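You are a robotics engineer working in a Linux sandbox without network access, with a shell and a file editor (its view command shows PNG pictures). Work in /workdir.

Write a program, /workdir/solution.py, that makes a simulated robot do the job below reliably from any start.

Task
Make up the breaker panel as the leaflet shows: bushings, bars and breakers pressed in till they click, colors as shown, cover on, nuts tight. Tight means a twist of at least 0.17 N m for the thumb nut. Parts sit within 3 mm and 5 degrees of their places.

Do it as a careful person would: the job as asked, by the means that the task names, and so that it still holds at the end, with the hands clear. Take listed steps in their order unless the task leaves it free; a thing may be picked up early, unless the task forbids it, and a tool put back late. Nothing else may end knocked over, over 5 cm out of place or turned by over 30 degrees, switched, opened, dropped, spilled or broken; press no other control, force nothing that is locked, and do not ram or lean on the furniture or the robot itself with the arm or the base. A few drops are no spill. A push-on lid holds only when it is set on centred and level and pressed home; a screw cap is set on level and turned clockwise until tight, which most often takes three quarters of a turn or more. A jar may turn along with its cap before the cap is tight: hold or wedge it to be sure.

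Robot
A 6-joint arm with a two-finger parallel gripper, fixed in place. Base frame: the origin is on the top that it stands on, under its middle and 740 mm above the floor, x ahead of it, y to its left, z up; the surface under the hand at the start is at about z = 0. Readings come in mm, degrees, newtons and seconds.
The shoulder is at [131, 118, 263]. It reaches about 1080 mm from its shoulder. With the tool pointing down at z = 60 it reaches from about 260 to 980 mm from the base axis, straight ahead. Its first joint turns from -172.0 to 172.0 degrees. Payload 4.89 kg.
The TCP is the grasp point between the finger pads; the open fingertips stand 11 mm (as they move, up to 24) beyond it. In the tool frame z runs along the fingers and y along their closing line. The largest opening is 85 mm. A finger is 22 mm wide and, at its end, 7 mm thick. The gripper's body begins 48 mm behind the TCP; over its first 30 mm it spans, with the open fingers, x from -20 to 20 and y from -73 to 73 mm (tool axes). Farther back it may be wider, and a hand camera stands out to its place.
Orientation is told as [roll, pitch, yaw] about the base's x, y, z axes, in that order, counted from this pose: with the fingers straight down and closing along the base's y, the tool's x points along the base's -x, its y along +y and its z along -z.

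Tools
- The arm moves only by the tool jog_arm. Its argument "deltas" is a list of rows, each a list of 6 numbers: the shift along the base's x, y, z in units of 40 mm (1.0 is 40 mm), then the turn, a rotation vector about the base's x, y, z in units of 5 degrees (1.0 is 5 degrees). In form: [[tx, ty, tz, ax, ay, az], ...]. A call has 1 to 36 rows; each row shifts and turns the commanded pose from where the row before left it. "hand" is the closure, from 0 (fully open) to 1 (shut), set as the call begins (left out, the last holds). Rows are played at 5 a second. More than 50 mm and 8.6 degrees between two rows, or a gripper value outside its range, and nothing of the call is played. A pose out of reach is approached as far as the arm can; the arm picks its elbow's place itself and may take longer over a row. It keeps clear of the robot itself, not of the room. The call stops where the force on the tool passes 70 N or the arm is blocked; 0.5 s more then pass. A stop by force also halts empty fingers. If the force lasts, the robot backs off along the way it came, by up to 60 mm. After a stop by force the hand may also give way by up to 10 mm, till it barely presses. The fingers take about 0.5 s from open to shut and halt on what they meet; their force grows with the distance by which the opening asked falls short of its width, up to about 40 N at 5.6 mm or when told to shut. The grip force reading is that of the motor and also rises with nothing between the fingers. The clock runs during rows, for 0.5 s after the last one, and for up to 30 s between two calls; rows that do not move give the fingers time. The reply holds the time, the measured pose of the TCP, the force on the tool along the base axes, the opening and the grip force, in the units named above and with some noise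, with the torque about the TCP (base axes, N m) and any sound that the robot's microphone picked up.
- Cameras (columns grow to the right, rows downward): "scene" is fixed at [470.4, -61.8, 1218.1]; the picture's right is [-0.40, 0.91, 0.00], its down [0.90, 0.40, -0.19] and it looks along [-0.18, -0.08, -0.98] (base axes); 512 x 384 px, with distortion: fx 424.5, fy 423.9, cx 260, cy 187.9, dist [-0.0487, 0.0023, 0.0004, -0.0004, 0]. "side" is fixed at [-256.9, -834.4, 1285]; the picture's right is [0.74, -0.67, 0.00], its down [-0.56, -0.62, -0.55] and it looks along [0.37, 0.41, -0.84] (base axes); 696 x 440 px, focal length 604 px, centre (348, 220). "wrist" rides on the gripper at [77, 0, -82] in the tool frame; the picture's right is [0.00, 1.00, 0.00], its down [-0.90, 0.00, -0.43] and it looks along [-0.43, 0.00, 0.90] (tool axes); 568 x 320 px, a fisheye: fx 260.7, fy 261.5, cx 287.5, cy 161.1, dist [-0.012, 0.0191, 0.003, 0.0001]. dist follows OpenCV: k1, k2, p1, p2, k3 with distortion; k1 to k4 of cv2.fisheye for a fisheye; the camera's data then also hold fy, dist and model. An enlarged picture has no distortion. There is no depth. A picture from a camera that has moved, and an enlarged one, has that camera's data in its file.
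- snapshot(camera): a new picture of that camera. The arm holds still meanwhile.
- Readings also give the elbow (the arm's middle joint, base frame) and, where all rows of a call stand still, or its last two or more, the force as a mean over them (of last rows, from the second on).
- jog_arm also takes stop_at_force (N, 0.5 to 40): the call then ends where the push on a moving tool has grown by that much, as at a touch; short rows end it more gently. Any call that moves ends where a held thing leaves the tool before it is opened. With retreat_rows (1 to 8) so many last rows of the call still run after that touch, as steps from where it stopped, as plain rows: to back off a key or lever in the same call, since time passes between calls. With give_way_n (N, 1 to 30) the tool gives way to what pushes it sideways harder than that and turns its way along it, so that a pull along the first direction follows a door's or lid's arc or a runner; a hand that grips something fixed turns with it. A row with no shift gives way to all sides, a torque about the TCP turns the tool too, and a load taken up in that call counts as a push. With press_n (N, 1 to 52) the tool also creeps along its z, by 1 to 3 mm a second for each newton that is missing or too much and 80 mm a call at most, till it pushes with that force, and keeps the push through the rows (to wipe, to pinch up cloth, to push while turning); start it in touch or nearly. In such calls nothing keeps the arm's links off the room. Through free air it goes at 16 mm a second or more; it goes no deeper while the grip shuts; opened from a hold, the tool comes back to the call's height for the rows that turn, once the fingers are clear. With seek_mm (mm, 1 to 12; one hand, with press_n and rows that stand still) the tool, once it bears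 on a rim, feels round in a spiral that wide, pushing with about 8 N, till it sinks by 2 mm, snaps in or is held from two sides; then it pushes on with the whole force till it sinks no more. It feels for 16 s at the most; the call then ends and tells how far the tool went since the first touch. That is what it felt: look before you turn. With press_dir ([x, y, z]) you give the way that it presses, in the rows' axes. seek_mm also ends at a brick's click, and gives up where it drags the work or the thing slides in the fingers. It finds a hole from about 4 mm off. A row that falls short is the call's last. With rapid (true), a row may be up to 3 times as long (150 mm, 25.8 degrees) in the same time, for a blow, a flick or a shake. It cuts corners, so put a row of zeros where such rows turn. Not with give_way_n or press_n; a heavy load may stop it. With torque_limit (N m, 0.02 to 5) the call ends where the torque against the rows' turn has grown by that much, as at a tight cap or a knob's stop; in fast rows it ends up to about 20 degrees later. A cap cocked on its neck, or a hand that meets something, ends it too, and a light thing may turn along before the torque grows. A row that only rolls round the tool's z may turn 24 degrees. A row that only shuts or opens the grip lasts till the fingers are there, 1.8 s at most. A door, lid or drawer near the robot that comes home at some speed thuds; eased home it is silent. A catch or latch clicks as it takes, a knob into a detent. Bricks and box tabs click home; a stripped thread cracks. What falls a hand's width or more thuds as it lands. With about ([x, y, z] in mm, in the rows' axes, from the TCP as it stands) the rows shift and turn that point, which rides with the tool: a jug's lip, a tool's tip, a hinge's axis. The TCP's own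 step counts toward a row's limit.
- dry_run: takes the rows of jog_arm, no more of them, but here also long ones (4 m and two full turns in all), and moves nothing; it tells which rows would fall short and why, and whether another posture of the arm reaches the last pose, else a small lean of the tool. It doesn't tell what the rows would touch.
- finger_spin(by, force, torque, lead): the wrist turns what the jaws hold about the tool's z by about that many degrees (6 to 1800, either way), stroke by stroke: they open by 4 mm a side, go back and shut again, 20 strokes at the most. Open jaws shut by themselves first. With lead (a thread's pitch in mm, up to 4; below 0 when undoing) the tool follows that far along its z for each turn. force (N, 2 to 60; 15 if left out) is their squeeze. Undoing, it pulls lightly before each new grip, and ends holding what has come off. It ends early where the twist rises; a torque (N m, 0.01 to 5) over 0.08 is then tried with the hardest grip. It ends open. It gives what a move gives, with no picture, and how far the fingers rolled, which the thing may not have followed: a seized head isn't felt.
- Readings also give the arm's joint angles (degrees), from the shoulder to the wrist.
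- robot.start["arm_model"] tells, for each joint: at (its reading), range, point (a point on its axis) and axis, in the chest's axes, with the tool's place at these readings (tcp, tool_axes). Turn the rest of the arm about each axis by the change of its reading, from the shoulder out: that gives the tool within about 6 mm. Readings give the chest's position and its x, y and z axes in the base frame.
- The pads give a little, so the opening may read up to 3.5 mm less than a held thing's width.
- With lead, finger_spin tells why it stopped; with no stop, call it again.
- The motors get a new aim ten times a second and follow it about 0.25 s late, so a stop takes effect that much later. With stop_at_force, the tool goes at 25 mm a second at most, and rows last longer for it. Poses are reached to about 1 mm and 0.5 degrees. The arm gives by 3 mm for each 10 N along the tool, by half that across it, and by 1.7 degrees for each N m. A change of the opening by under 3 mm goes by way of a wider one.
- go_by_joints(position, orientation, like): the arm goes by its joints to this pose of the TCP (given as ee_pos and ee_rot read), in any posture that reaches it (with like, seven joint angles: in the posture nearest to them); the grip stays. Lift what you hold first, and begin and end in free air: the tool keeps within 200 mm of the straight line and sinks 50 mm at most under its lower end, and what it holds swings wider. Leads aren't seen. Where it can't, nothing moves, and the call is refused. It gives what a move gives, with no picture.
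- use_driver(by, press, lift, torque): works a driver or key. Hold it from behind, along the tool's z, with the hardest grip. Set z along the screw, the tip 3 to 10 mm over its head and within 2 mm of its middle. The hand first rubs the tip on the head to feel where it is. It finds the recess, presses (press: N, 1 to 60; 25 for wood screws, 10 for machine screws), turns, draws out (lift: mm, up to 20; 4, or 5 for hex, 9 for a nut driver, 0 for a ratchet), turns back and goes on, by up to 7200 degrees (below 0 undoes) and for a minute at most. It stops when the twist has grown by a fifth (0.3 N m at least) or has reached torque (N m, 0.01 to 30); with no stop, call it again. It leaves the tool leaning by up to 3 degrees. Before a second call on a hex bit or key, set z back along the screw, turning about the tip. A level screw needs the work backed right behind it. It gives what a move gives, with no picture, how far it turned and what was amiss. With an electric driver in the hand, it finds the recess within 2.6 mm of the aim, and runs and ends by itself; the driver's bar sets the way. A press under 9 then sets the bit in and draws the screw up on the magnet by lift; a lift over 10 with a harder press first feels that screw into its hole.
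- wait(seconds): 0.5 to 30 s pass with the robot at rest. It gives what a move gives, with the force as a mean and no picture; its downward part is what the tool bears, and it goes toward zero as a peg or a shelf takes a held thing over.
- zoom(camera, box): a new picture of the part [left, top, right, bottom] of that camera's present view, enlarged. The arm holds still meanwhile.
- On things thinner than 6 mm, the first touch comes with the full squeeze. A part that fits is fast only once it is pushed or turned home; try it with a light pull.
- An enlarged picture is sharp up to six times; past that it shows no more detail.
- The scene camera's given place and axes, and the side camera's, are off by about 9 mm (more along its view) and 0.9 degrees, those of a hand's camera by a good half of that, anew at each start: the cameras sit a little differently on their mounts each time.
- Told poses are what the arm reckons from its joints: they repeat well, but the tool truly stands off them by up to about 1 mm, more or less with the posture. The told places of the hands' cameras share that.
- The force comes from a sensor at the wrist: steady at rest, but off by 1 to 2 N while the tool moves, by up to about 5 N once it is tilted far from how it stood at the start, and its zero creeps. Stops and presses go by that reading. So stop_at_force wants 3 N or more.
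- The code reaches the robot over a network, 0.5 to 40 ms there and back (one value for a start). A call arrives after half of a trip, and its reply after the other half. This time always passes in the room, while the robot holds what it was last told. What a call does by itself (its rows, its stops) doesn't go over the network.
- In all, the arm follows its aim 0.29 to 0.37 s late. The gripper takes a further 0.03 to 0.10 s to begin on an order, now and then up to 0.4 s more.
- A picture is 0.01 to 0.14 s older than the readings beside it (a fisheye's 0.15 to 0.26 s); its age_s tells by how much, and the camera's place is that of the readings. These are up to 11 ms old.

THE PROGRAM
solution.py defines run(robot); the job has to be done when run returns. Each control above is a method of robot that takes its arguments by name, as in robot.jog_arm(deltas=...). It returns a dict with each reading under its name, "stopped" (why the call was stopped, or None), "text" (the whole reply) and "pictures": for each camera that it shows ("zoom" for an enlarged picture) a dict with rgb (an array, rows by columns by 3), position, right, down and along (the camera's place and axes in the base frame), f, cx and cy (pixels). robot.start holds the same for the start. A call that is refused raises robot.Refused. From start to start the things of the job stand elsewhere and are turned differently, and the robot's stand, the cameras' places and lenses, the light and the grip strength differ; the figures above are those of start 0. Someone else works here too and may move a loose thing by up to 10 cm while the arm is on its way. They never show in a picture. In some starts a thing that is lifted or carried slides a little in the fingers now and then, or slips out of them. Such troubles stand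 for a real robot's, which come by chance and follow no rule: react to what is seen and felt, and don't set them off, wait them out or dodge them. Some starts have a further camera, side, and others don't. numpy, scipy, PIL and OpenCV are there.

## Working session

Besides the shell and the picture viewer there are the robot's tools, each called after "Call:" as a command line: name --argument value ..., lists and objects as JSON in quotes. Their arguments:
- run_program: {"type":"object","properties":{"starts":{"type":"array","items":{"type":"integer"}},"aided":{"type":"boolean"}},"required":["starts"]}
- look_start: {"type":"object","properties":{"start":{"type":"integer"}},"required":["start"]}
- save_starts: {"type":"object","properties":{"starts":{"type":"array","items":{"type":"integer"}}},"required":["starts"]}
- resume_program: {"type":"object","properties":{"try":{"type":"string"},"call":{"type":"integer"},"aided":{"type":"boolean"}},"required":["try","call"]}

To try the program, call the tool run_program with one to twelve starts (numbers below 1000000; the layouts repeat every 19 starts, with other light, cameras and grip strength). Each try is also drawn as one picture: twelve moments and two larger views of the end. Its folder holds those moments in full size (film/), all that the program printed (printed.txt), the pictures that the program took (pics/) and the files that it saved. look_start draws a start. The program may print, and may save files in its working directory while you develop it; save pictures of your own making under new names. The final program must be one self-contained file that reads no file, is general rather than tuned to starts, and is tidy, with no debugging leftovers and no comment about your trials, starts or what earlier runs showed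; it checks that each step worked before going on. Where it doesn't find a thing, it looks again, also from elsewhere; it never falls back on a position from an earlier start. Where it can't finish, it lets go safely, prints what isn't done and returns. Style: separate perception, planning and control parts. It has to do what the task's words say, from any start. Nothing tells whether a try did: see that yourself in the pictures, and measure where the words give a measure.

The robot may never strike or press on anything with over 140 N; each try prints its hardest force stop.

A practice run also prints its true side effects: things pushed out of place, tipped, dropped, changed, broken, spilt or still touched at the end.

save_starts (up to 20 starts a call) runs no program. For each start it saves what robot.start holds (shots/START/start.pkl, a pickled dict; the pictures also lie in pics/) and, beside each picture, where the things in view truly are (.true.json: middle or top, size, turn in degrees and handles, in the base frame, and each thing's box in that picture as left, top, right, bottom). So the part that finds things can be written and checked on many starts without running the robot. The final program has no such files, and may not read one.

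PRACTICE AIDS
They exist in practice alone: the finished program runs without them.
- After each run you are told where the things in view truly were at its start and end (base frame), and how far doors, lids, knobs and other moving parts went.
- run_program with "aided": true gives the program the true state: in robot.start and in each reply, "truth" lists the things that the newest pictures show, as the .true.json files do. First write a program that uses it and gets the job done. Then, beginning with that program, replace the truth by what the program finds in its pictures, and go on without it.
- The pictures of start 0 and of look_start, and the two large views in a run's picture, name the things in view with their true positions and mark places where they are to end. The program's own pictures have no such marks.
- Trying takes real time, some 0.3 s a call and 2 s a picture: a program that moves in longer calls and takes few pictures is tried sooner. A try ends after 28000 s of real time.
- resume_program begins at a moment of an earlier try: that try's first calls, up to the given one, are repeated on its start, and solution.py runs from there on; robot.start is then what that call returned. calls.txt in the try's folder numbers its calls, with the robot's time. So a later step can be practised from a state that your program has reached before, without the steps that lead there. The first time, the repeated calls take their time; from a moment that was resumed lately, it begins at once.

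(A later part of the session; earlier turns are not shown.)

Call:
run_program --starts '[0,1,2,3,4,5,6,8,9,10,11,12]' --aided true

```text
start 0: the program ran to its end; ended at 684 s after 363 calls; force stops 1, the hardest at 70 N; side effects: panel breaker5 is still touched; picture: runs/022_start0/film.png
truly, at the start (base frame, mm): panel cover middle [243.0, 210.0, 12.0], turned -86.0 degrees; feeder bushing middle [527.0, 199.0, 11.0], turned -98.0 degrees; cable bushing middle [398.0, 165.0, 11.0], turned -105.0 degrees; cable bushing middle [395.0, 221.0, 11.0], turned -85.0 degrees; cable bushing middle [456.0, 119.0, 11.0], turned -109.0 degrees; cable bushing middle [395.0, 66.0, 11.0], turned -109.0 degrees; neutral bar middle [111.0, -336.0, 11.0], turned -63.0 degrees; ground bar middle [116.0, -581.0, 11.0], turned -126.0 degrees; main breaker middle [422.0, -430.0, 37.0], turned -90.0 degrees; red breaker middle [537.0, -542.0, 37.0], turned -56.0 degrees; yellow breaker middle [264.0, -422.0, 37.0], turned -90.0 degrees; blue breaker middle [292.0, -690.0, 37.0], turned -98.0 degrees; white breaker middle [308.0, -521.0, 37.0], turned -91.0 degrees; yellow breaker middle [355.0, -629.0, 37.0], turned -113.0 degrees; green breaker middle [277.0, -474.0, 37.0], turned -89.0 degrees; blue breaker middle [426.0, -507.0, 37.0], turned -88.0 degrees
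truly, at the end (base frame, mm): panel cover middle [243.0, 210.0, 12.0], turned -86.0 degrees; feeder bushing middle [368.0, -75.0, 24.0], turned -121.0 degrees; cable bushing middle [368.0, -256.0, 24.0], turned -165.0 degrees; cable bushing middle [368.0, -314.0, 24.0], turned -158.0 degrees; cable bushing middle [368.0, -198.0, 24.0], turned -155.0 degrees; cable bushing middle [368.0, -140.0, 24.0], turned -136.0 degrees; neutral bar middle [225.0, -118.0, 32.0], turned -90.0 degrees; ground bar middle [225.0, -262.0, 32.0], turned -90.0 degrees; main breaker middle [294.0, -76.0, 64.0], turned -90.0 degrees; red breaker middle [294.0, -127.0, 64.0], turned -90.0 degrees; yellow breaker middle [294.0, -165.0, 64.0], turned -90.0 degrees; blue breaker middle [292.0, -690.0, 37.0], turned -98.0 degrees; white breaker middle [294.0, -218.0, 99.0], turned -90.0 degrees; yellow breaker middle [355.0, -629.0, 37.0], turned -113.0 degrees; green breaker middle [277.0, -474.0, 37.0], turned -89.0 degrees; blue breaker middle [258.0, -240.0, 50.0], turned -179.0 degrees
found 19
10 the arm fell short by 336 mm (stopped in row 9: the held thing left th
  DROP blue breaker tool [ 423. -500.  204.] truth [([449.0, -520.0, 37.0], -79.0, 0)]
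10 the arm fell short by 16 mm (stopped in row 21: the held thing left th
  DROP blue breaker tool [ 294. -192.  203.] truth [([259.0, -240.0, 50.0], 180.0, 84)]
11 the hand met something on its way down
END the hand met something on its way down

start 1: the program did not end by itself; ended at 65 s after 46 calls; force stops 0; side effects: none; picture: runs/022_start1/film.png
truly, at the start (base frame, mm): panel cover middle [271.0, 233.0, 12.0], turned -88.0 degrees; feeder bushing middle [512.0, 204.0, 11.0], turned -120.0 degrees; cable bushing middle [434.0, 271.0, 11.0], turned -110.0 degrees; cable bushing middle [477.0, 147.0, 11.0], turned -90.0 degrees; cable bushing middle [554.0, 51.0, 11.0], turned -54.0 degrees; cable bushing middle [325.0, 29.0, 11.0], turned -68.0 degrees; neutral bar middle [123.0, -360.0, 11.0], turned -94.0 degrees; ground bar middle [179.0, -611.0, 11.0], turned -82.0 degrees; main breaker middle [384.0, -418.0, 37.0], turned -90.0 degrees; red breaker middle [425.0, -659.0, 37.0], turned -68.0 degrees; yellow breaker middle [285.0, -413.0, 37.0], turned -88.0 degrees; blue breaker middle [278.0, -640.0, 37.0], turned -107.0 degrees; white breaker middle [299.0, -535.0, 37.0], turned -96.0 degrees; yellow breaker middle [285.0, -587.0, 37.0], turned -90.0 degrees; green breaker middle [262.0, -473.0, 37.0], turned -89.0 degrees; blue breaker middle [506.0, -481.0, 37.0], turned -97.0 degrees
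truly, at the end (base frame, mm): panel cover middle [271.0, 233.0, 12.0], turned -88.0 degrees; feeder bushing middle [512.0, 204.0, 11.0], turned -120.0 degrees; cable bushing middle [434.0, 271.0, 11.0], turned -110.0 degrees; cable bushing middle [477.0, 147.0, 11.0], turned -90.0 degrees; cable bushing middle [554.0, 51.0, 11.0], turned -54.0 degrees; cable bushing middle [325.0, 29.0, 11.0], turned -68.0 degrees; neutral bar middle [123.0, -360.0, 11.0], turned -94.0 degrees; ground bar middle [179.0, -611.0, 11.0], turned -82.0 degrees; main breaker middle [384.0, -418.0, 37.0], turned -90.0 degrees; red breaker middle [425.0, -659.0, 37.0], turned -68.0 degrees; yellow breaker middle [285.0, -413.0, 37.0], turned -88.0 degrees; blue breaker middle [278.0, -640.0, 37.0], turned -107.0 degrees; white breaker middle [299.0, -535.0, 37.0], turned -96.0 degrees; yellow breaker middle [285.0, -587.0, 37.0], turned -90.0 degrees; green breaker middle [262.0, -473.0, 37.0], turned -89.0 degrees; blue breaker middle [506.0, -481.0, 37.0], turned -97.0 degrees

start 2: the program ran to its end; ended at 225 s after 116 calls; force stops 0; side effects: none; picture: runs/022_start2/film.png
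truly, at the start (base frame, mm): panel cover middle [271.0, 182.0, 12.0], turned -90.0 degrees; feeder bushing middle [514.0, 252.0, 11.0], turned -107.0 degrees; cable bushing middle [430.0, 271.0, 11.0], turned -73.0 degrees; cable bushing middle [490.0, 181.0, 11.0], turned -100.0 degrees; cable bushing middle [505.0, -31.0, 11.0], turned -104.0 degrees; cable bushing middle [461.0, 64.0, 11.0], turned -75.0 degrees; neutral bar middle [121.0, -357.0, 11.0], turned -91.0 degrees; ground bar middle [185.0, -627.0, 11.0], turned -95.0 degrees; main breaker middle [382.0, -443.0, 37.0], turned -93.0 degrees; red breaker middle [467.0, -631.0, 37.0], turned -119.0 degrees; yellow breaker middle [287.0, -402.0, 37.0], turned -87.0 degrees; blue breaker middle [304.0, -651.0, 37.0], turned -80.0 degrees; white breaker middle [295.0, -523.0, 37.0], turned -91.0 degrees; yellow breaker middle [278.0, -584.0, 37.0], turned -91.0 degrees; green breaker middle [282.0, -472.0, 37.0], turned -92.0 degrees; blue breaker middle [423.0, -510.0, 37.0], turned -81.0 degrees
truly, at the end (base frame, mm): panel cover middle [271.0, 182.0, 12.0], turned -90.0 degrees; feeder bushing middle [368.0, -75.0, 24.0], turned -175.0 degrees; cable bushing middle [430.0, 271.0, 11.0], turned -73.0 degrees; cable bushing middle [490.0, 181.0, 11.0], turned -100.0 degrees; cable bushing middle [576.0, -20.0, 11.0], turned -93.0 degrees; cable bushing middle [368.0, -140.0, 24.0], turned -119.0 degrees; neutral bar middle [121.0, -357.0, 11.0], turned -91.0 degrees; ground bar middle [185.0, -627.0, 11.0], turned -95.0 degrees; main breaker middle [382.0, -443.0, 37.0], turned -93.0 degrees; red breaker middle [467.0, -631.0, 37.0], turned -119.0 degrees; yellow breaker middle [287.0, -402.0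, 37.0], turned -87.0 degrees; blue breaker middle [304.0, -651.0, 37.0], turned -80.0 degrees; white breaker middle [295.0, -523.0, 37.0], turned -91.0 degrees; yellow breaker middle [278.0, -584.0, 37.0], turned -91.0 degrees; green breaker middle [282.0, -472.0, 37.0], turned -92.0 degrees; blue breaker middle [423.0, -510.0, 37.0], turned -81.0 degrees
found 19
2 the fingers missed the cable bushing
3 the cable bushing is no longer where it was
END no station to look from

start 3: the program ran to its end; ended at 1280 s after 694 calls; force stops 1, the hardest at 70 N; side effects: none; picture: runs/022_start3/film.png
truly, at the start (base frame, mm): panel cover middle [269.0, 209.0, 12.0], turned -89.0 degrees; feeder bushing middle [516.0, 144.0, 11.0], turned -58.0 degrees; cable bushing middle [516.0, 234.0, 11.0], turned -113.0 degrees; cable bushing middle [521.0, 86.0, 11.0], turned -79.0 degrees; cable bushing middle [459.0, 137.0, 11.0], turned -82.0 degrees; cable bushing middle [440.0, 9.0, 11.0], turned -55.0 degrees; neutral bar middle [151.0, -409.0, 11.0], turned -65.0 degrees; ground bar middle [159.0, -566.0, 11.0], turned -51.0 degrees; main breaker middle [392.0, -431.0, 37.0], turned -91.0 degrees; red breaker middle [461.0, -634.0, 37.0], turned -79.0 degrees; yellow breaker middle [277.0, -425.0, 37.0], turned -90.0 degrees; blue breaker middle [296.0, -657.0, 37.0], turned -102.0 degrees; white breaker middle [275.0, -525.0, 37.0], turned -106.0 degrees; yellow breaker middle [293.0, -577.0, 37.0], turned -93.0 degrees; green breaker middle [285.0, -474.0, 37.0], turned -90.0 degrees; blue breaker middle [379.0, -500.0, 37.0], turned -88.0 degrees
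truly, at the end (base frame, mm): panel cover middle [364.0, 218.0, 12.0], turned -102.0 degrees; feeder bushing middle [368.0, -75.0, 24.0], turned -66.0 degrees; cable bushing middle [368.0, -314.0, 24.0], turned 173.0 degrees; cable bushing middle [368.0, -198.0, 24.0], turned -124.0 degrees; cable bushing middle [368.0, -256.0, 24.0], turned -141.0 degrees; cable bushing middle [368.0, -140.0, 24.0], turned -84.0 degrees; neutral bar middle [225.0, -118.0, 32.0], turned -90.0 degrees; ground bar middle [225.0, -262.0, 32.0], turned -90.0 degrees; main breaker middle [294.0, -76.0, 64.0], turned -90.0 degrees; red breaker middle [294.0, -126.0, 64.0], turned -90.0 degrees; yellow breaker middle [294.0, -165.0, 64.0], turned -90.0 degrees; blue breaker middle [294.0, -292.0, 64.0], turned -90.0 degrees; white breaker middle [294.0, -215.0, 64.0], turned -90.0 degrees; yellow breaker middle [294.0, -241.0, 64.0], turned -89.0 degrees; green breaker middle [294.0, -266.0, 64.0], turned -90.0 degrees; blue breaker middle [294.0, -190.0, 64.0], turned -90.0 degrees
found 19
16 the hand met something on its way down
done 18 real 1613

start 4: the program ran to its end; ended at 787 s after 420 calls; force stops 1, the hardest at 70 N; side effects: panel breaker4 is still touched; picture: runs/022_start4/film.png
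truly, at the start (base frame, mm): panel cover middle [277.0, 226.0, 12.0], turned -87.0 degrees; feeder bushing middle [501.0, 291.0, 11.0], turned -52.0 degrees; cable bushing middle [511.0, 193.0, 11.0], turned -102.0 degrees; cable bushing middle [433.0, 173.0, 11.0], turned -102.0 degrees; cable bushing middle [448.0, 105.0, 11.0], turned -65.0 degrees; cable bushing middle [425.0, 18.0, 11.0], turned -123.0 degrees; neutral bar middle [67.0, -376.0, 11.0], turned -94.0 degrees; ground bar middle [147.0, -548.0, 11.0], turned -61.0 degrees; main breaker middle [383.0, -416.0, 37.0], turned -91.0 degrees; red breaker middle [473.0, -652.0, 37.0], turned -119.0 degrees; yellow breaker middle [269.0, -425.0, 37.0], turned -91.0 degrees; blue breaker middle [337.0, -685.0, 37.0], turned -117.0 degrees; white breaker middle [304.0, -532.0, 37.0], turned -89.0 degrees; yellow breaker middle [300.0, -599.0, 37.0], turned -115.0 degrees; green breaker middle [269.0, -487.0, 37.0], turned -95.0 degrees; blue breaker middle [508.0, -419.0, 37.0], turned -94.0 degrees
truly, at the end (base frame, mm): panel cover middle [277.0, 226.0, 12.0], turned -87.0 degrees; feeder bushing middle [368.0, -75.0, 24.0], turned -75.0 degrees; cable bushing middle [368.0, -314.0, 24.0], turned -176.0 degrees; cable bushing middle [368.0, -256.0, 24.0], turned -163.0 degrees; cable bushing middle [368.0, -198.0, 24.0], turned -96.0 degrees; cable bushing middle [368.0, -140.0, 24.0], turned -153.0 degrees; neutral bar middle [21.0, -381.0, 8.0], turned -112.0 degrees; ground bar middle [225.0, -262.0, 32.0], turned -90.0 degrees; main breaker middle [294.0, -76.0, 64.0], turned -90.0 degrees; red breaker middle [294.0, -126.0, 64.0], turned -90.0 degrees; yellow breaker middle [294.0, -165.0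, 64.0], turned -90.0 degrees; blue breaker middle [290.0, -291.0, 74.0], turned -90.0 degrees; white breaker middle [294.0, -215.0, 64.0], turned -90.0 degrees; yellow breaker middle [294.0, -241.0, 64.0], turned -91.0 degrees; green breaker middle [294.0, -266.0, 64.0], turned -90.0 degrees; blue breaker middle [294.0, -190.0, 64.0], turned -90.0 degrees
found 19
5 the arm fell short by 278 mm (stopped in row 9: the held thing left th
  DROP neutral bar tool [  89. -362.  164.] truth [([21.0, -381.0, 8.0], -112.0, 90)]
5 no plan
12 the arm fell short by 325 mm (stopped in row 9: the held thing left th
  DROP yellow breaker tool [ 415. -540.  209.] truth []
14 the hand met something on its way down
END the hand met something on its way down

start 5: the program ran to its end; ended at 95 s after 49 calls; force stops 0; side effects: none; picture: runs/022_start5/film.png
truly, at the start (base frame, mm): panel cover middle [288.0, 198.0, 12.0], turned -85.0 degrees; feeder bushing middle [500.0, 276.0, 11.0], turned -118.0 degrees; cable bushing middle [497.0, 122.0, 11.0], turned -69.0 degrees; cable bushing middle [455.0, 193.0, 11.0], turned -88.0 degrees; cable bushing middle [571.0, 65.0, 11.0], turned -69.0 degrees; cable bushing middle [456.0, 41.0, 11.0], turned -57.0 degrees; neutral bar middle [105.0, -398.0, 11.0], turned -64.0 degrees; ground bar middle [179.0, -568.0, 11.0], turned -121.0 degrees; main breaker middle [383.0, -438.0, 37.0], turned -95.0 degrees; red breaker middle [508.0, -538.0, 37.0], turned -65.0 degrees; yellow breaker middle [284.0, -415.0, 37.0], turned -70.0 degrees; blue breaker middle [342.0, -684.0, 37.0], turned -66.0 degrees; white breaker middle [297.0, -518.0, 37.0], turned -90.0 degrees; yellow breaker middle [288.0, -595.0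, 37.0], turned -85.0 degrees; green breaker middle [285.0, -474.0, 37.0], turned -90.0 degrees; blue breaker middle [406.0, -508.0, 37.0], turned -93.0 degrees
truly, at the end (base frame, mm): panel cover middle [288.0, 198.0, 12.0], turned -85.0 degrees; feeder bushing middle [500.0, 276.0, 11.0], turned -118.0 degrees; cable bushing middle [497.0, 122.0, 11.0], turned -69.0 degrees; cable bushing middle [455.0, 193.0, 11.0], turned -88.0 degrees; cable bushing middle [571.0, 65.0, 11.0], turned -69.0 degrees; cable bushing middle [456.0, 41.0, 11.0], turned -57.0 degrees; neutral bar middle [105.0, -398.0, 11.0], turned -64.0 degrees; ground bar middle [179.0, -568.0, 11.0], turned -121.0 degrees; main breaker middle [383.0, -438.0, 37.0], turned -95.0 degrees; red breaker middle [508.0, -538.0, 37.0], turned -65.0 degrees; yellow breaker middle [284.0, -415.0, 37.0], turned -70.0 degrees; blue breaker middle [342.0, -684.0, 37.0], turned -66.0 degrees; white breaker middle [297.0, -518.0, 37.0], turned -90.0 degrees; yellow breaker middle [288.0, -595.0, 37.0], turned -85.0 degrees; green breaker middle [285.0, -474.0, 37.0], turned -90.0 degrees; blue breaker middle [406.0, -508.0, 37.0], turned -93.0 degrees
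found 18
0 no clear way for the arm
END the arm fell short by 22 mm (out of reach)

start 6: the program ran to its end; ended at 457 s after 243 calls; force stops 2, the hardest at 70 N; side effects: panel breaker1 is still touched; picture: runs/022_start6/film.png
truly, at the start (base frame, mm): panel cover middle [276.0, 226.0, 12.0], turned -96.0 degrees; feeder bushing middle [536.0, 239.0, 11.0], turned -126.0 degrees; cable bushing middle [439.0, 258.0, 11.0], turned -100.0 degrees; cable bushing middle [501.0, 88.0, 11.0], turned -109.0 degrees; cable bushing middle [508.0, 33.0, 11.0], turned -85.0 degrees; cable bushing middle [445.0, 32.0, 11.0], turned -97.0 degrees; neutral bar middle [110.0, -387.0, 11.0], turned -104.0 degrees; ground bar middle [123.0, -555.0, 11.0], turned -126.0 degrees; main breaker middle [425.0, -405.0, 37.0], turned -82.0 degrees; red breaker middle [462.0, -649.0, 37.0], turned -114.0 degrees; yellow breaker middle [292.0, -427.0, 37.0], turned -96.0 degrees; blue breaker middle [312.0, -667.0, 37.0], turned -108.0 degrees; white breaker middle [296.0, -537.0, 37.0], turned -86.0 degrees; yellow breaker middle [284.0, -593.0, 37.0], turned -110.0 degrees; green breaker middle [269.0, -476.0, 37.0], turned -87.0 degrees; blue breaker middle [420.0, -473.0, 37.0], turned -101.0 degrees
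truly, at the end (base frame, mm): panel cover middle [276.0, 226.0, 12.0], turned -96.0 degrees; feeder bushing middle [368.0, -75.0, 24.0], turned -163.0 degrees; cable bushing middle [368.0, -314.0, 24.0], turned -174.0 degrees; cable bushing middle [368.0, -256.0, 24.0], turned -168.0 degrees; cable bushing middle [368.0, -198.0, 24.0], turned -131.0 degrees; cable bushing middle [368.0, -140.0, 24.0], turned -128.0 degrees; neutral bar middle [225.0, -118.0, 32.0], turned -90.0 degrees; ground bar middle [225.0, -262.0, 32.0], turned -90.0 degrees; main breaker middle [425.0, -406.0, 37.0], turned -82.0 degrees; red breaker middle [462.0, -649.0, 37.0], turned -114.0 degrees; yellow breaker middle [292.0, -427.0, 37.0], turned -96.0 degrees; blue breaker middle [312.0, -667.0, 37.0], turned -108.0 degrees; white breaker middle [296.0, -537.0, 37.0], turned -86.0 degrees; yellow breaker middle [284.0, -593.0, 37.0], turned -110.0 degrees; green breaker middle [269.0, -476.0, 37.0], turned -87.0 degrees; blue breaker middle [420.0, -473.0, 37.0], turned -101.0 degrees
found 19
7 no clear way for the arm
END no clear way for the arm

start 8: the program ran to its end; ended at 1231 s after 664 calls; force stops 2, the hardest at 70 N; side effects: none; picture: runs/022_start8/film.png
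truly, at the start (base frame, mm): panel cover middle [252.0, 229.0, 12.0], turned -82.0 degrees; feeder bushing middle [471.0, 320.0, 11.0], turned -70.0 degrees; cable bushing middle [493.0, 164.0, 11.0], turned -105.0 degrees; cable bushing middle [413.0, 222.0, 11.0], turned -81.0 degrees; cable bushing middle [428.0, 129.0, 11.0], turned -80.0 degrees; cable bushing middle [440.0, 9.0, 11.0], turned -62.0 degrees; neutral bar middle [120.0, -426.0, 11.0], turned -77.0 degrees; ground bar middle [200.0, -586.0, 11.0], turned -92.0 degrees; main breaker middle [452.0, -419.0, 37.0], turned -67.0 degrees; red breaker middle [435.0, -644.0, 37.0], turned -84.0 degrees; yellow breaker middle [308.0, -404.0, 37.0], turned -91.0 degrees; blue breaker middle [261.0, -683.0, 37.0], turned -100.0 degrees; white breaker middle [301.0, -541.0, 37.0], turned -99.0 degrees; yellow breaker middle [312.0, -607.0, 37.0], turned -96.0 degrees; green breaker middle [292.0, -477.0, 37.0], turned -83.0 degrees; blue breaker middle [416.0, -499.0, 37.0], turned -82.0 degrees
truly, at the end (base frame, mm): panel cover middle [299.0, -190.0, 97.0], turned -90.0 degrees; feeder bushing middle [368.0, -75.0, 24.0], turned -93.0 degrees; cable bushing middle [368.0, -314.0, 24.0], turned -179.0 degrees; cable bushing middle [368.0, -256.0, 24.0], turned -156.0 degrees; cable bushing middle [368.0, -198.0, 24.0], turned -138.0 degrees; cable bushing middle [368.0, -140.0, 24.0], turned -92.0 degrees; neutral bar middle [225.0, -118.0, 32.0], turned -90.0 degrees; ground bar middle [225.0, -262.0, 32.0], turned -90.0 degrees; main breaker middle [294.0, -76.0, 64.0], turned -90.0 degrees; red breaker middle [294.0, -126.0, 64.0], turned -90.0 degrees; yellow breaker middle [294.0, -165.0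, 64.0], turned -90.0 degrees; blue breaker middle [294.0, -292.0, 64.0], turned -90.0 degrees; white breaker middle [294.0, -215.0, 64.0], turned -90.0 degrees; yellow breaker middle [294.0, -317.0, 64.0], turned -90.0 degrees; green breaker middle [294.0, -266.0, 64.0], turned -90.0 degrees; blue breaker middle [294.0, -190.0, 64.0], turned -90.0 degrees
found 19
done 19 real 1584

start 9: the program crashed; ended at 66 s after 59 calls; force stops 0; side effects: none; picture: runs/022_start9/film.png
truly, at the start (base frame, mm): panel cover middle [263.0, 215.0, 12.0], turned -93.0 degrees; feeder bushing middle [531.0, 228.0, 11.0], turned -57.0 degrees; cable bushing middle [532.0, 162.0, 11.0], turned -91.0 degrees; cable bushing middle [582.0, 50.0, 11.0], turned -61.0 degrees; cable bushing middle [427.0, 124.0, 11.0], turned -78.0 degrees; cable bushing middle [477.0, 43.0, 11.0], turned -100.0 degrees; neutral bar middle [93.0, -378.0, 11.0], turned -97.0 degrees; ground bar middle [106.0, -520.0, 11.0], turned -101.0 degrees; main breaker middle [395.0, -443.0, 37.0], turned -92.0 degrees; red breaker middle [484.0, -644.0, 37.0], turned -86.0 degrees; yellow breaker middle [292.0, -426.0, 37.0], turned -85.0 degrees; blue breaker middle [361.0, -677.0, 37.0], turned -116.0 degrees; white breaker middle [275.0, -540.0, 37.0], turned -87.0 degrees; yellow breaker middle [262.0, -622.0, 37.0], turned -66.0 degrees; green breaker middle [264.0, -480.0, 37.0], turned -93.0 degrees; blue breaker middle [494.0, -496.0, 37.0], turned -72.0 degrees
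truly, at the end (base frame, mm): panel cover middle [263.0, 215.0, 12.0], turned -93.0 degrees; feeder bushing middle [531.0, 228.0, 11.0], turned -57.0 degrees; cable bushing middle [532.0, 162.0, 11.0], turned -91.0 degrees; cable bushing middle [582.0, 50.0, 11.0], turned -61.0 degrees; cable bushing middle [427.0, 124.0, 11.0], turned -78.0 degrees; cable bushing middle [477.0, 43.0, 11.0], turned -100.0 degrees; neutral bar middle [93.0, -378.0, 11.0], turned -97.0 degrees; ground bar middle [106.0, -520.0, 11.0], turned -101.0 degrees; main breaker middle [395.0, -443.0, 37.0], turned -92.0 degrees; red breaker middle [484.0, -644.0, 37.0], turned -86.0 degrees; yellow breaker middle [292.0, -426.0, 37.0], turned -85.0 degrees; blue breaker middle [361.0, -677.0, 37.0], turned -116.0 degrees; white breaker middle [275.0, -540.0, 37.0], turned -87.0 degrees; yellow breaker middle [262.0, -622.0, 37.0], turned -66.0 degrees; green breaker middle [264.0, -480.0, 37.0], turned -93.0 degrees; blue breaker middle [494.0, -496.0, 37.0], turned -72.0 degrees
Traceback (most recent call last):
  File "solution.py", line 1487, in run
    job.prepare(); save(job, 'ready'); print('found', len(job.loose)); n = 0
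    ~~~~~~~~~~~^^
  File "solution.py", line 1195, in prepare
    _, self.leaflet = find_leaflet(views, self.panel)
                      ~~~~~~~~~~~~^^^^^^^^^^^^^^^^^^^
  File "solution.py", line 702, in find_leaflet
    plan = Plan([view], apply(panel, [280, 0, 0]), 240, 4)
                        ~~~~~^^^^^^^^^^^^^^^^^^^^
  File "solution.py", line 47, in apply
    return np.asarray(points, float) @ pose[:3, :3].T + pose[:3, 3]
                                       ~~~~^^^^^^^^
TypeError: 'NoneType' object is not subscriptable

start 10: the program ran to its end; ended at 473 s after 306 calls; force stops 0; side effects: panel breaker1 is still touched; picture: runs/022_start10/film.png
truly, at the start (base frame, mm): panel cover middle [276.0, 202.0, 12.0], turned -94.0 degrees; feeder bushing middle [521.0, 271.0, 11.0], turned -88.0 degrees; cable bushing middle [568.0, 162.0, 11.0], turned -91.0 degrees; cable bushing middle [503.0, 108.0, 11.0], turned -97.0 degrees; cable bushing middle [435.0, 87.0, 11.0], turned -93.0 degrees; cable bushing middle [446.0, 0.0, 11.0], turned -65.0 degrees; neutral bar middle [128.0, -396.0, 11.0], turned -90.0 degrees; ground bar middle [100.0, -594.0, 11.0], turned -60.0 degrees; main breaker middle [417.0, -413.0, 37.0], turned -72.0 degrees; red breaker middle [524.0, -508.0, 37.0], turned -85.0 degrees; yellow breaker middle [301.0, -422.0, 37.0], turned -94.0 degrees; blue breaker middle [330.0, -671.0, 37.0], turned -115.0 degrees; white breaker middle [275.0, -522.0, 37.0], turned -96.0 degrees; yellow breaker middle [283.0, -605.0, 37.0], turned -106.0 degrees; green breaker middle [301.0, -469.0, 37.0], turned -87.0 degrees; blue breaker middle [412.0, -488.0, 37.0], turned -96.0 degrees
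truly, at the end (base frame, mm): panel cover middle [276.0, 202.0, 12.0], turned -94.0 degrees; feeder bushing middle [368.0, -75.0, 24.0], turned -112.0 degrees; cable bushing middle [368.0, -314.0, 24.0], turned -165.0 degrees; cable bushing middle [368.0, -256.0, 24.0], turned -158.0 degrees; cable bushing middle [368.0, -198.0, 24.0], turned -137.0 degrees; cable bushing middle [368.0, -140.0, 24.0], turned -95.0 degrees; neutral bar middle [119.0, -452.0, 11.0], turned -90.0 degrees; ground bar middle [225.0, -262.0, 32.0], turned -90.0 degrees; main breaker middle [417.0, -412.0, 37.0], turned -72.0 degrees; red breaker middle [524.0, -508.0, 37.0], turned -85.0 degrees; yellow breaker middle [301.0, -422.0, 37.0], turned -94.0 degrees; blue breaker middle [330.0, -671.0, 37.0], turned -115.0 degrees; white breaker middle [275.0, -522.0, 37.0], turned -96.0 degrees; yellow breaker middle [283.0, -605.0, 37.0], turned -106.0 degrees; green breaker middle [301.0, -469.0, 37.0], turned -87.0 degrees; blue breaker middle [412.0, -488.0, 37.0], turned -96.0 degrees
found 18
5 the hand met something on its way down
7 no clear way for the arm
END no clear way for the arm

start 11: the program crashed; ended at 61 s after 43 calls; force stops 0; side effects: none; picture: runs/022_start11/film.png
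truly, at the start (base frame, mm): panel cover middle [248.0, 211.0, 12.0], turned -81.0 degrees; feeder bushing middle [531.0, 299.0, 11.0], turned -119.0 degrees; cable bushing middle [417.0, 238.0, 11.0], turned -77.0 degrees; cable bushing middle [436.0, 159.0, 11.0], turned -87.0 degrees; cable bushing middle [529.0, 36.0, 11.0], turned -61.0 degrees; cable bushing middle [465.0, 66.0, 11.0], turned -95.0 degrees; neutral bar middle [85.0, -411.0, 11.0], turned -95.0 degrees; ground bar middle [182.0, -491.0, 11.0], turned -125.0 degrees; main breaker middle [425.0, -429.0, 37.0], turned -97.0 degrees; red breaker middle [492.0, -647.0, 37.0], turned -78.0 degrees; yellow breaker middle [297.0, -418.0, 37.0], turned -88.0 degrees; blue breaker middle [337.0, -649.0, 37.0], turned -81.0 degrees; white breaker middle [303.0, -525.0, 37.0], turned -87.0 degrees; yellow breaker middle [270.0, -585.0, 37.0], turned -101.0 degrees; green breaker middle [287.0, -479.0, 37.0], turned -89.0 degrees; blue breaker middle [460.0, -503.0, 37.0], turned -94.0 degrees
truly, at the end (base frame, mm): panel cover middle [248.0, 211.0, 12.0], turned -81.0 degrees; feeder bushing middle [531.0, 299.0, 11.0], turned -119.0 degrees; cable bushing middle [417.0, 238.0, 11.0], turned -77.0 degrees; cable bushing middle [436.0, 159.0, 11.0], turned -87.0 degrees; cable bushing middle [529.0, 36.0, 11.0], turned -61.0 degrees; cable bushing middle [465.0, 66.0, 11.0], turned -95.0 degrees; neutral bar middle [85.0, -411.0, 11.0], turned -95.0 degrees; ground bar middle [182.0, -491.0, 11.0], turned -125.0 degrees; main breaker middle [425.0, -429.0, 37.0], turned -97.0 degrees; red breaker middle [492.0, -647.0, 37.0], turned -78.0 degrees; yellow breaker middle [297.0, -418.0, 37.0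], turned -88.0 degrees; blue breaker middle [337.0, -649.0, 37.0], turned -81.0 degrees; white breaker middle [303.0, -525.0, 37.0], turned -87.0 degrees; yellow breaker middle [270.0, -585.0, 37.0], turned -101.0 degrees; green breaker middle [287.0, -479.0, 37.0], turned -89.0 degrees; blue breaker middle [460.0, -503.0, 37.0], turned -94.0 degrees
Traceback (most recent call last):
  File "solution.py", line 1487, in run
    job.prepare(); save(job, 'ready'); print('found', len(job.loose)); n = 0
    ~~~~~~~~~~~^^
  File "solution.py", line 1195, in prepare
    _, self.leaflet = find_leaflet(views, self.panel)
                      ~~~~~~~~~~~~^^^^^^^^^^^^^^^^^^^
  File "solution.py", line 702, in find_leaflet
    plan = Plan([view], apply(panel, [280, 0, 0]), 240, 4)
                        ~~~~~^^^^^^^^^^^^^^^^^^^^
  File "solution.py", line 47, in apply
    return np.asarray(points, float) @ pose[:3, :3].T + pose[:3, 3]
                                       ~~~~^^^^^^^^
TypeError: 'NoneType' object is not subscriptable

start 12: the program ran to its end; ended at 1308 s after 694 calls; force stops 0; side effects: none; picture: runs/022_start12/film.png
truly, at the start (base frame, mm): panel cover middle [255.0, 195.0, 12.0], turned -90.0 degrees; feeder bushing middle [552.0, 171.0, 11.0], turned -96.0 degrees; cable bushing middle [444.0, 251.0, 11.0], turned -83.0 degrees; cable bushing middle [495.0, 67.0, 11.0], turned -97.0 degrees; cable bushing middle [556.0, 55.0, 11.0], turned -96.0 degrees; cable bushing middle [425.0, 70.0, 11.0], turned -72.0 degrees; neutral bar middle [154.0, -394.0, 11.0], turned -67.0 degrees; ground bar middle [160.0, -628.0, 11.0], turned -122.0 degrees; main breaker middle [416.0, -435.0, 37.0], turned -102.0 degrees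; red breaker middle [415.0, -649.0, 37.0], turned -96.0 degrees; yellow breaker middle [272.0, -398.0, 37.0], turned -91.0 degrees; blue breaker middle [292.0, -644.0, 37.0], turned -87.0 degrees; white breaker middle [270.0, -538.0, 37.0], turned -87.0 degrees; yellow breaker middle [308.0, -596.0, 37.0], turned -87.0 degrees; green breaker middle [271.0, -478.0, 37.0], turned -68.0 degrees; blue breaker middle [385.0, -508.0, 37.0], turned -87.0 degrees
truly, at the end (base frame, mm): panel cover middle [299.0, -190.0, 97.0], turned -90.0 degrees; feeder bushing middle [368.0, -75.0, 24.0], turned -103.0 degrees; cable bushing middle [368.0, -314.0, 24.0], turned -157.0 degrees; cable bushing middle [368.0, -198.0, 24.0], turned -128.0 degrees; cable bushing middle [368.0, -256.0, 24.0], turned -140.0 degrees; cable bushing middle [368.0, -140.0, 24.0], turned -117.0 degrees; neutral bar middle [225.0, -118.0, 32.0], turned -90.0 degrees; ground bar middle [215.0, -259.0, 36.0], turned -81.0 degrees; main breaker middle [294.0, -76.0, 64.0], turned -90.0 degrees; red breaker middle [294.0, -126.0, 64.0], turned -90.0 degrees; yellow breaker middle [294.0, -164.0, 64.0], turned -90.0 degrees; blue breaker middle [294.0, -291.0, 64.0], turned -90.0 degrees; white breaker middle [294.0, -215.0, 64.0], turned -90.0 degrees; yellow breaker middle [294.0, -317.0, 64.0], turned -90.0 degrees; green breaker middle [294.0, -266.0, 64.0], turned -90.0 degrees; blue breaker middle [294.0, -190.0, 64.0], turned -90.0 degrees
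found 19
6 the hand met something on its way down
  DROP ground bar tool [ 227. -259.  110.] truth [([215.0, -259.0, 36.0], -81.0, 25)]
10 the arm fell short by 331 mm (stopped in row 8: the held thing left th
  DROP blue breaker tool [ 384. -506.  202.] truth [([391.0, -509.0, 37.0], -97.0, 0)]
done 18 real 1703
```

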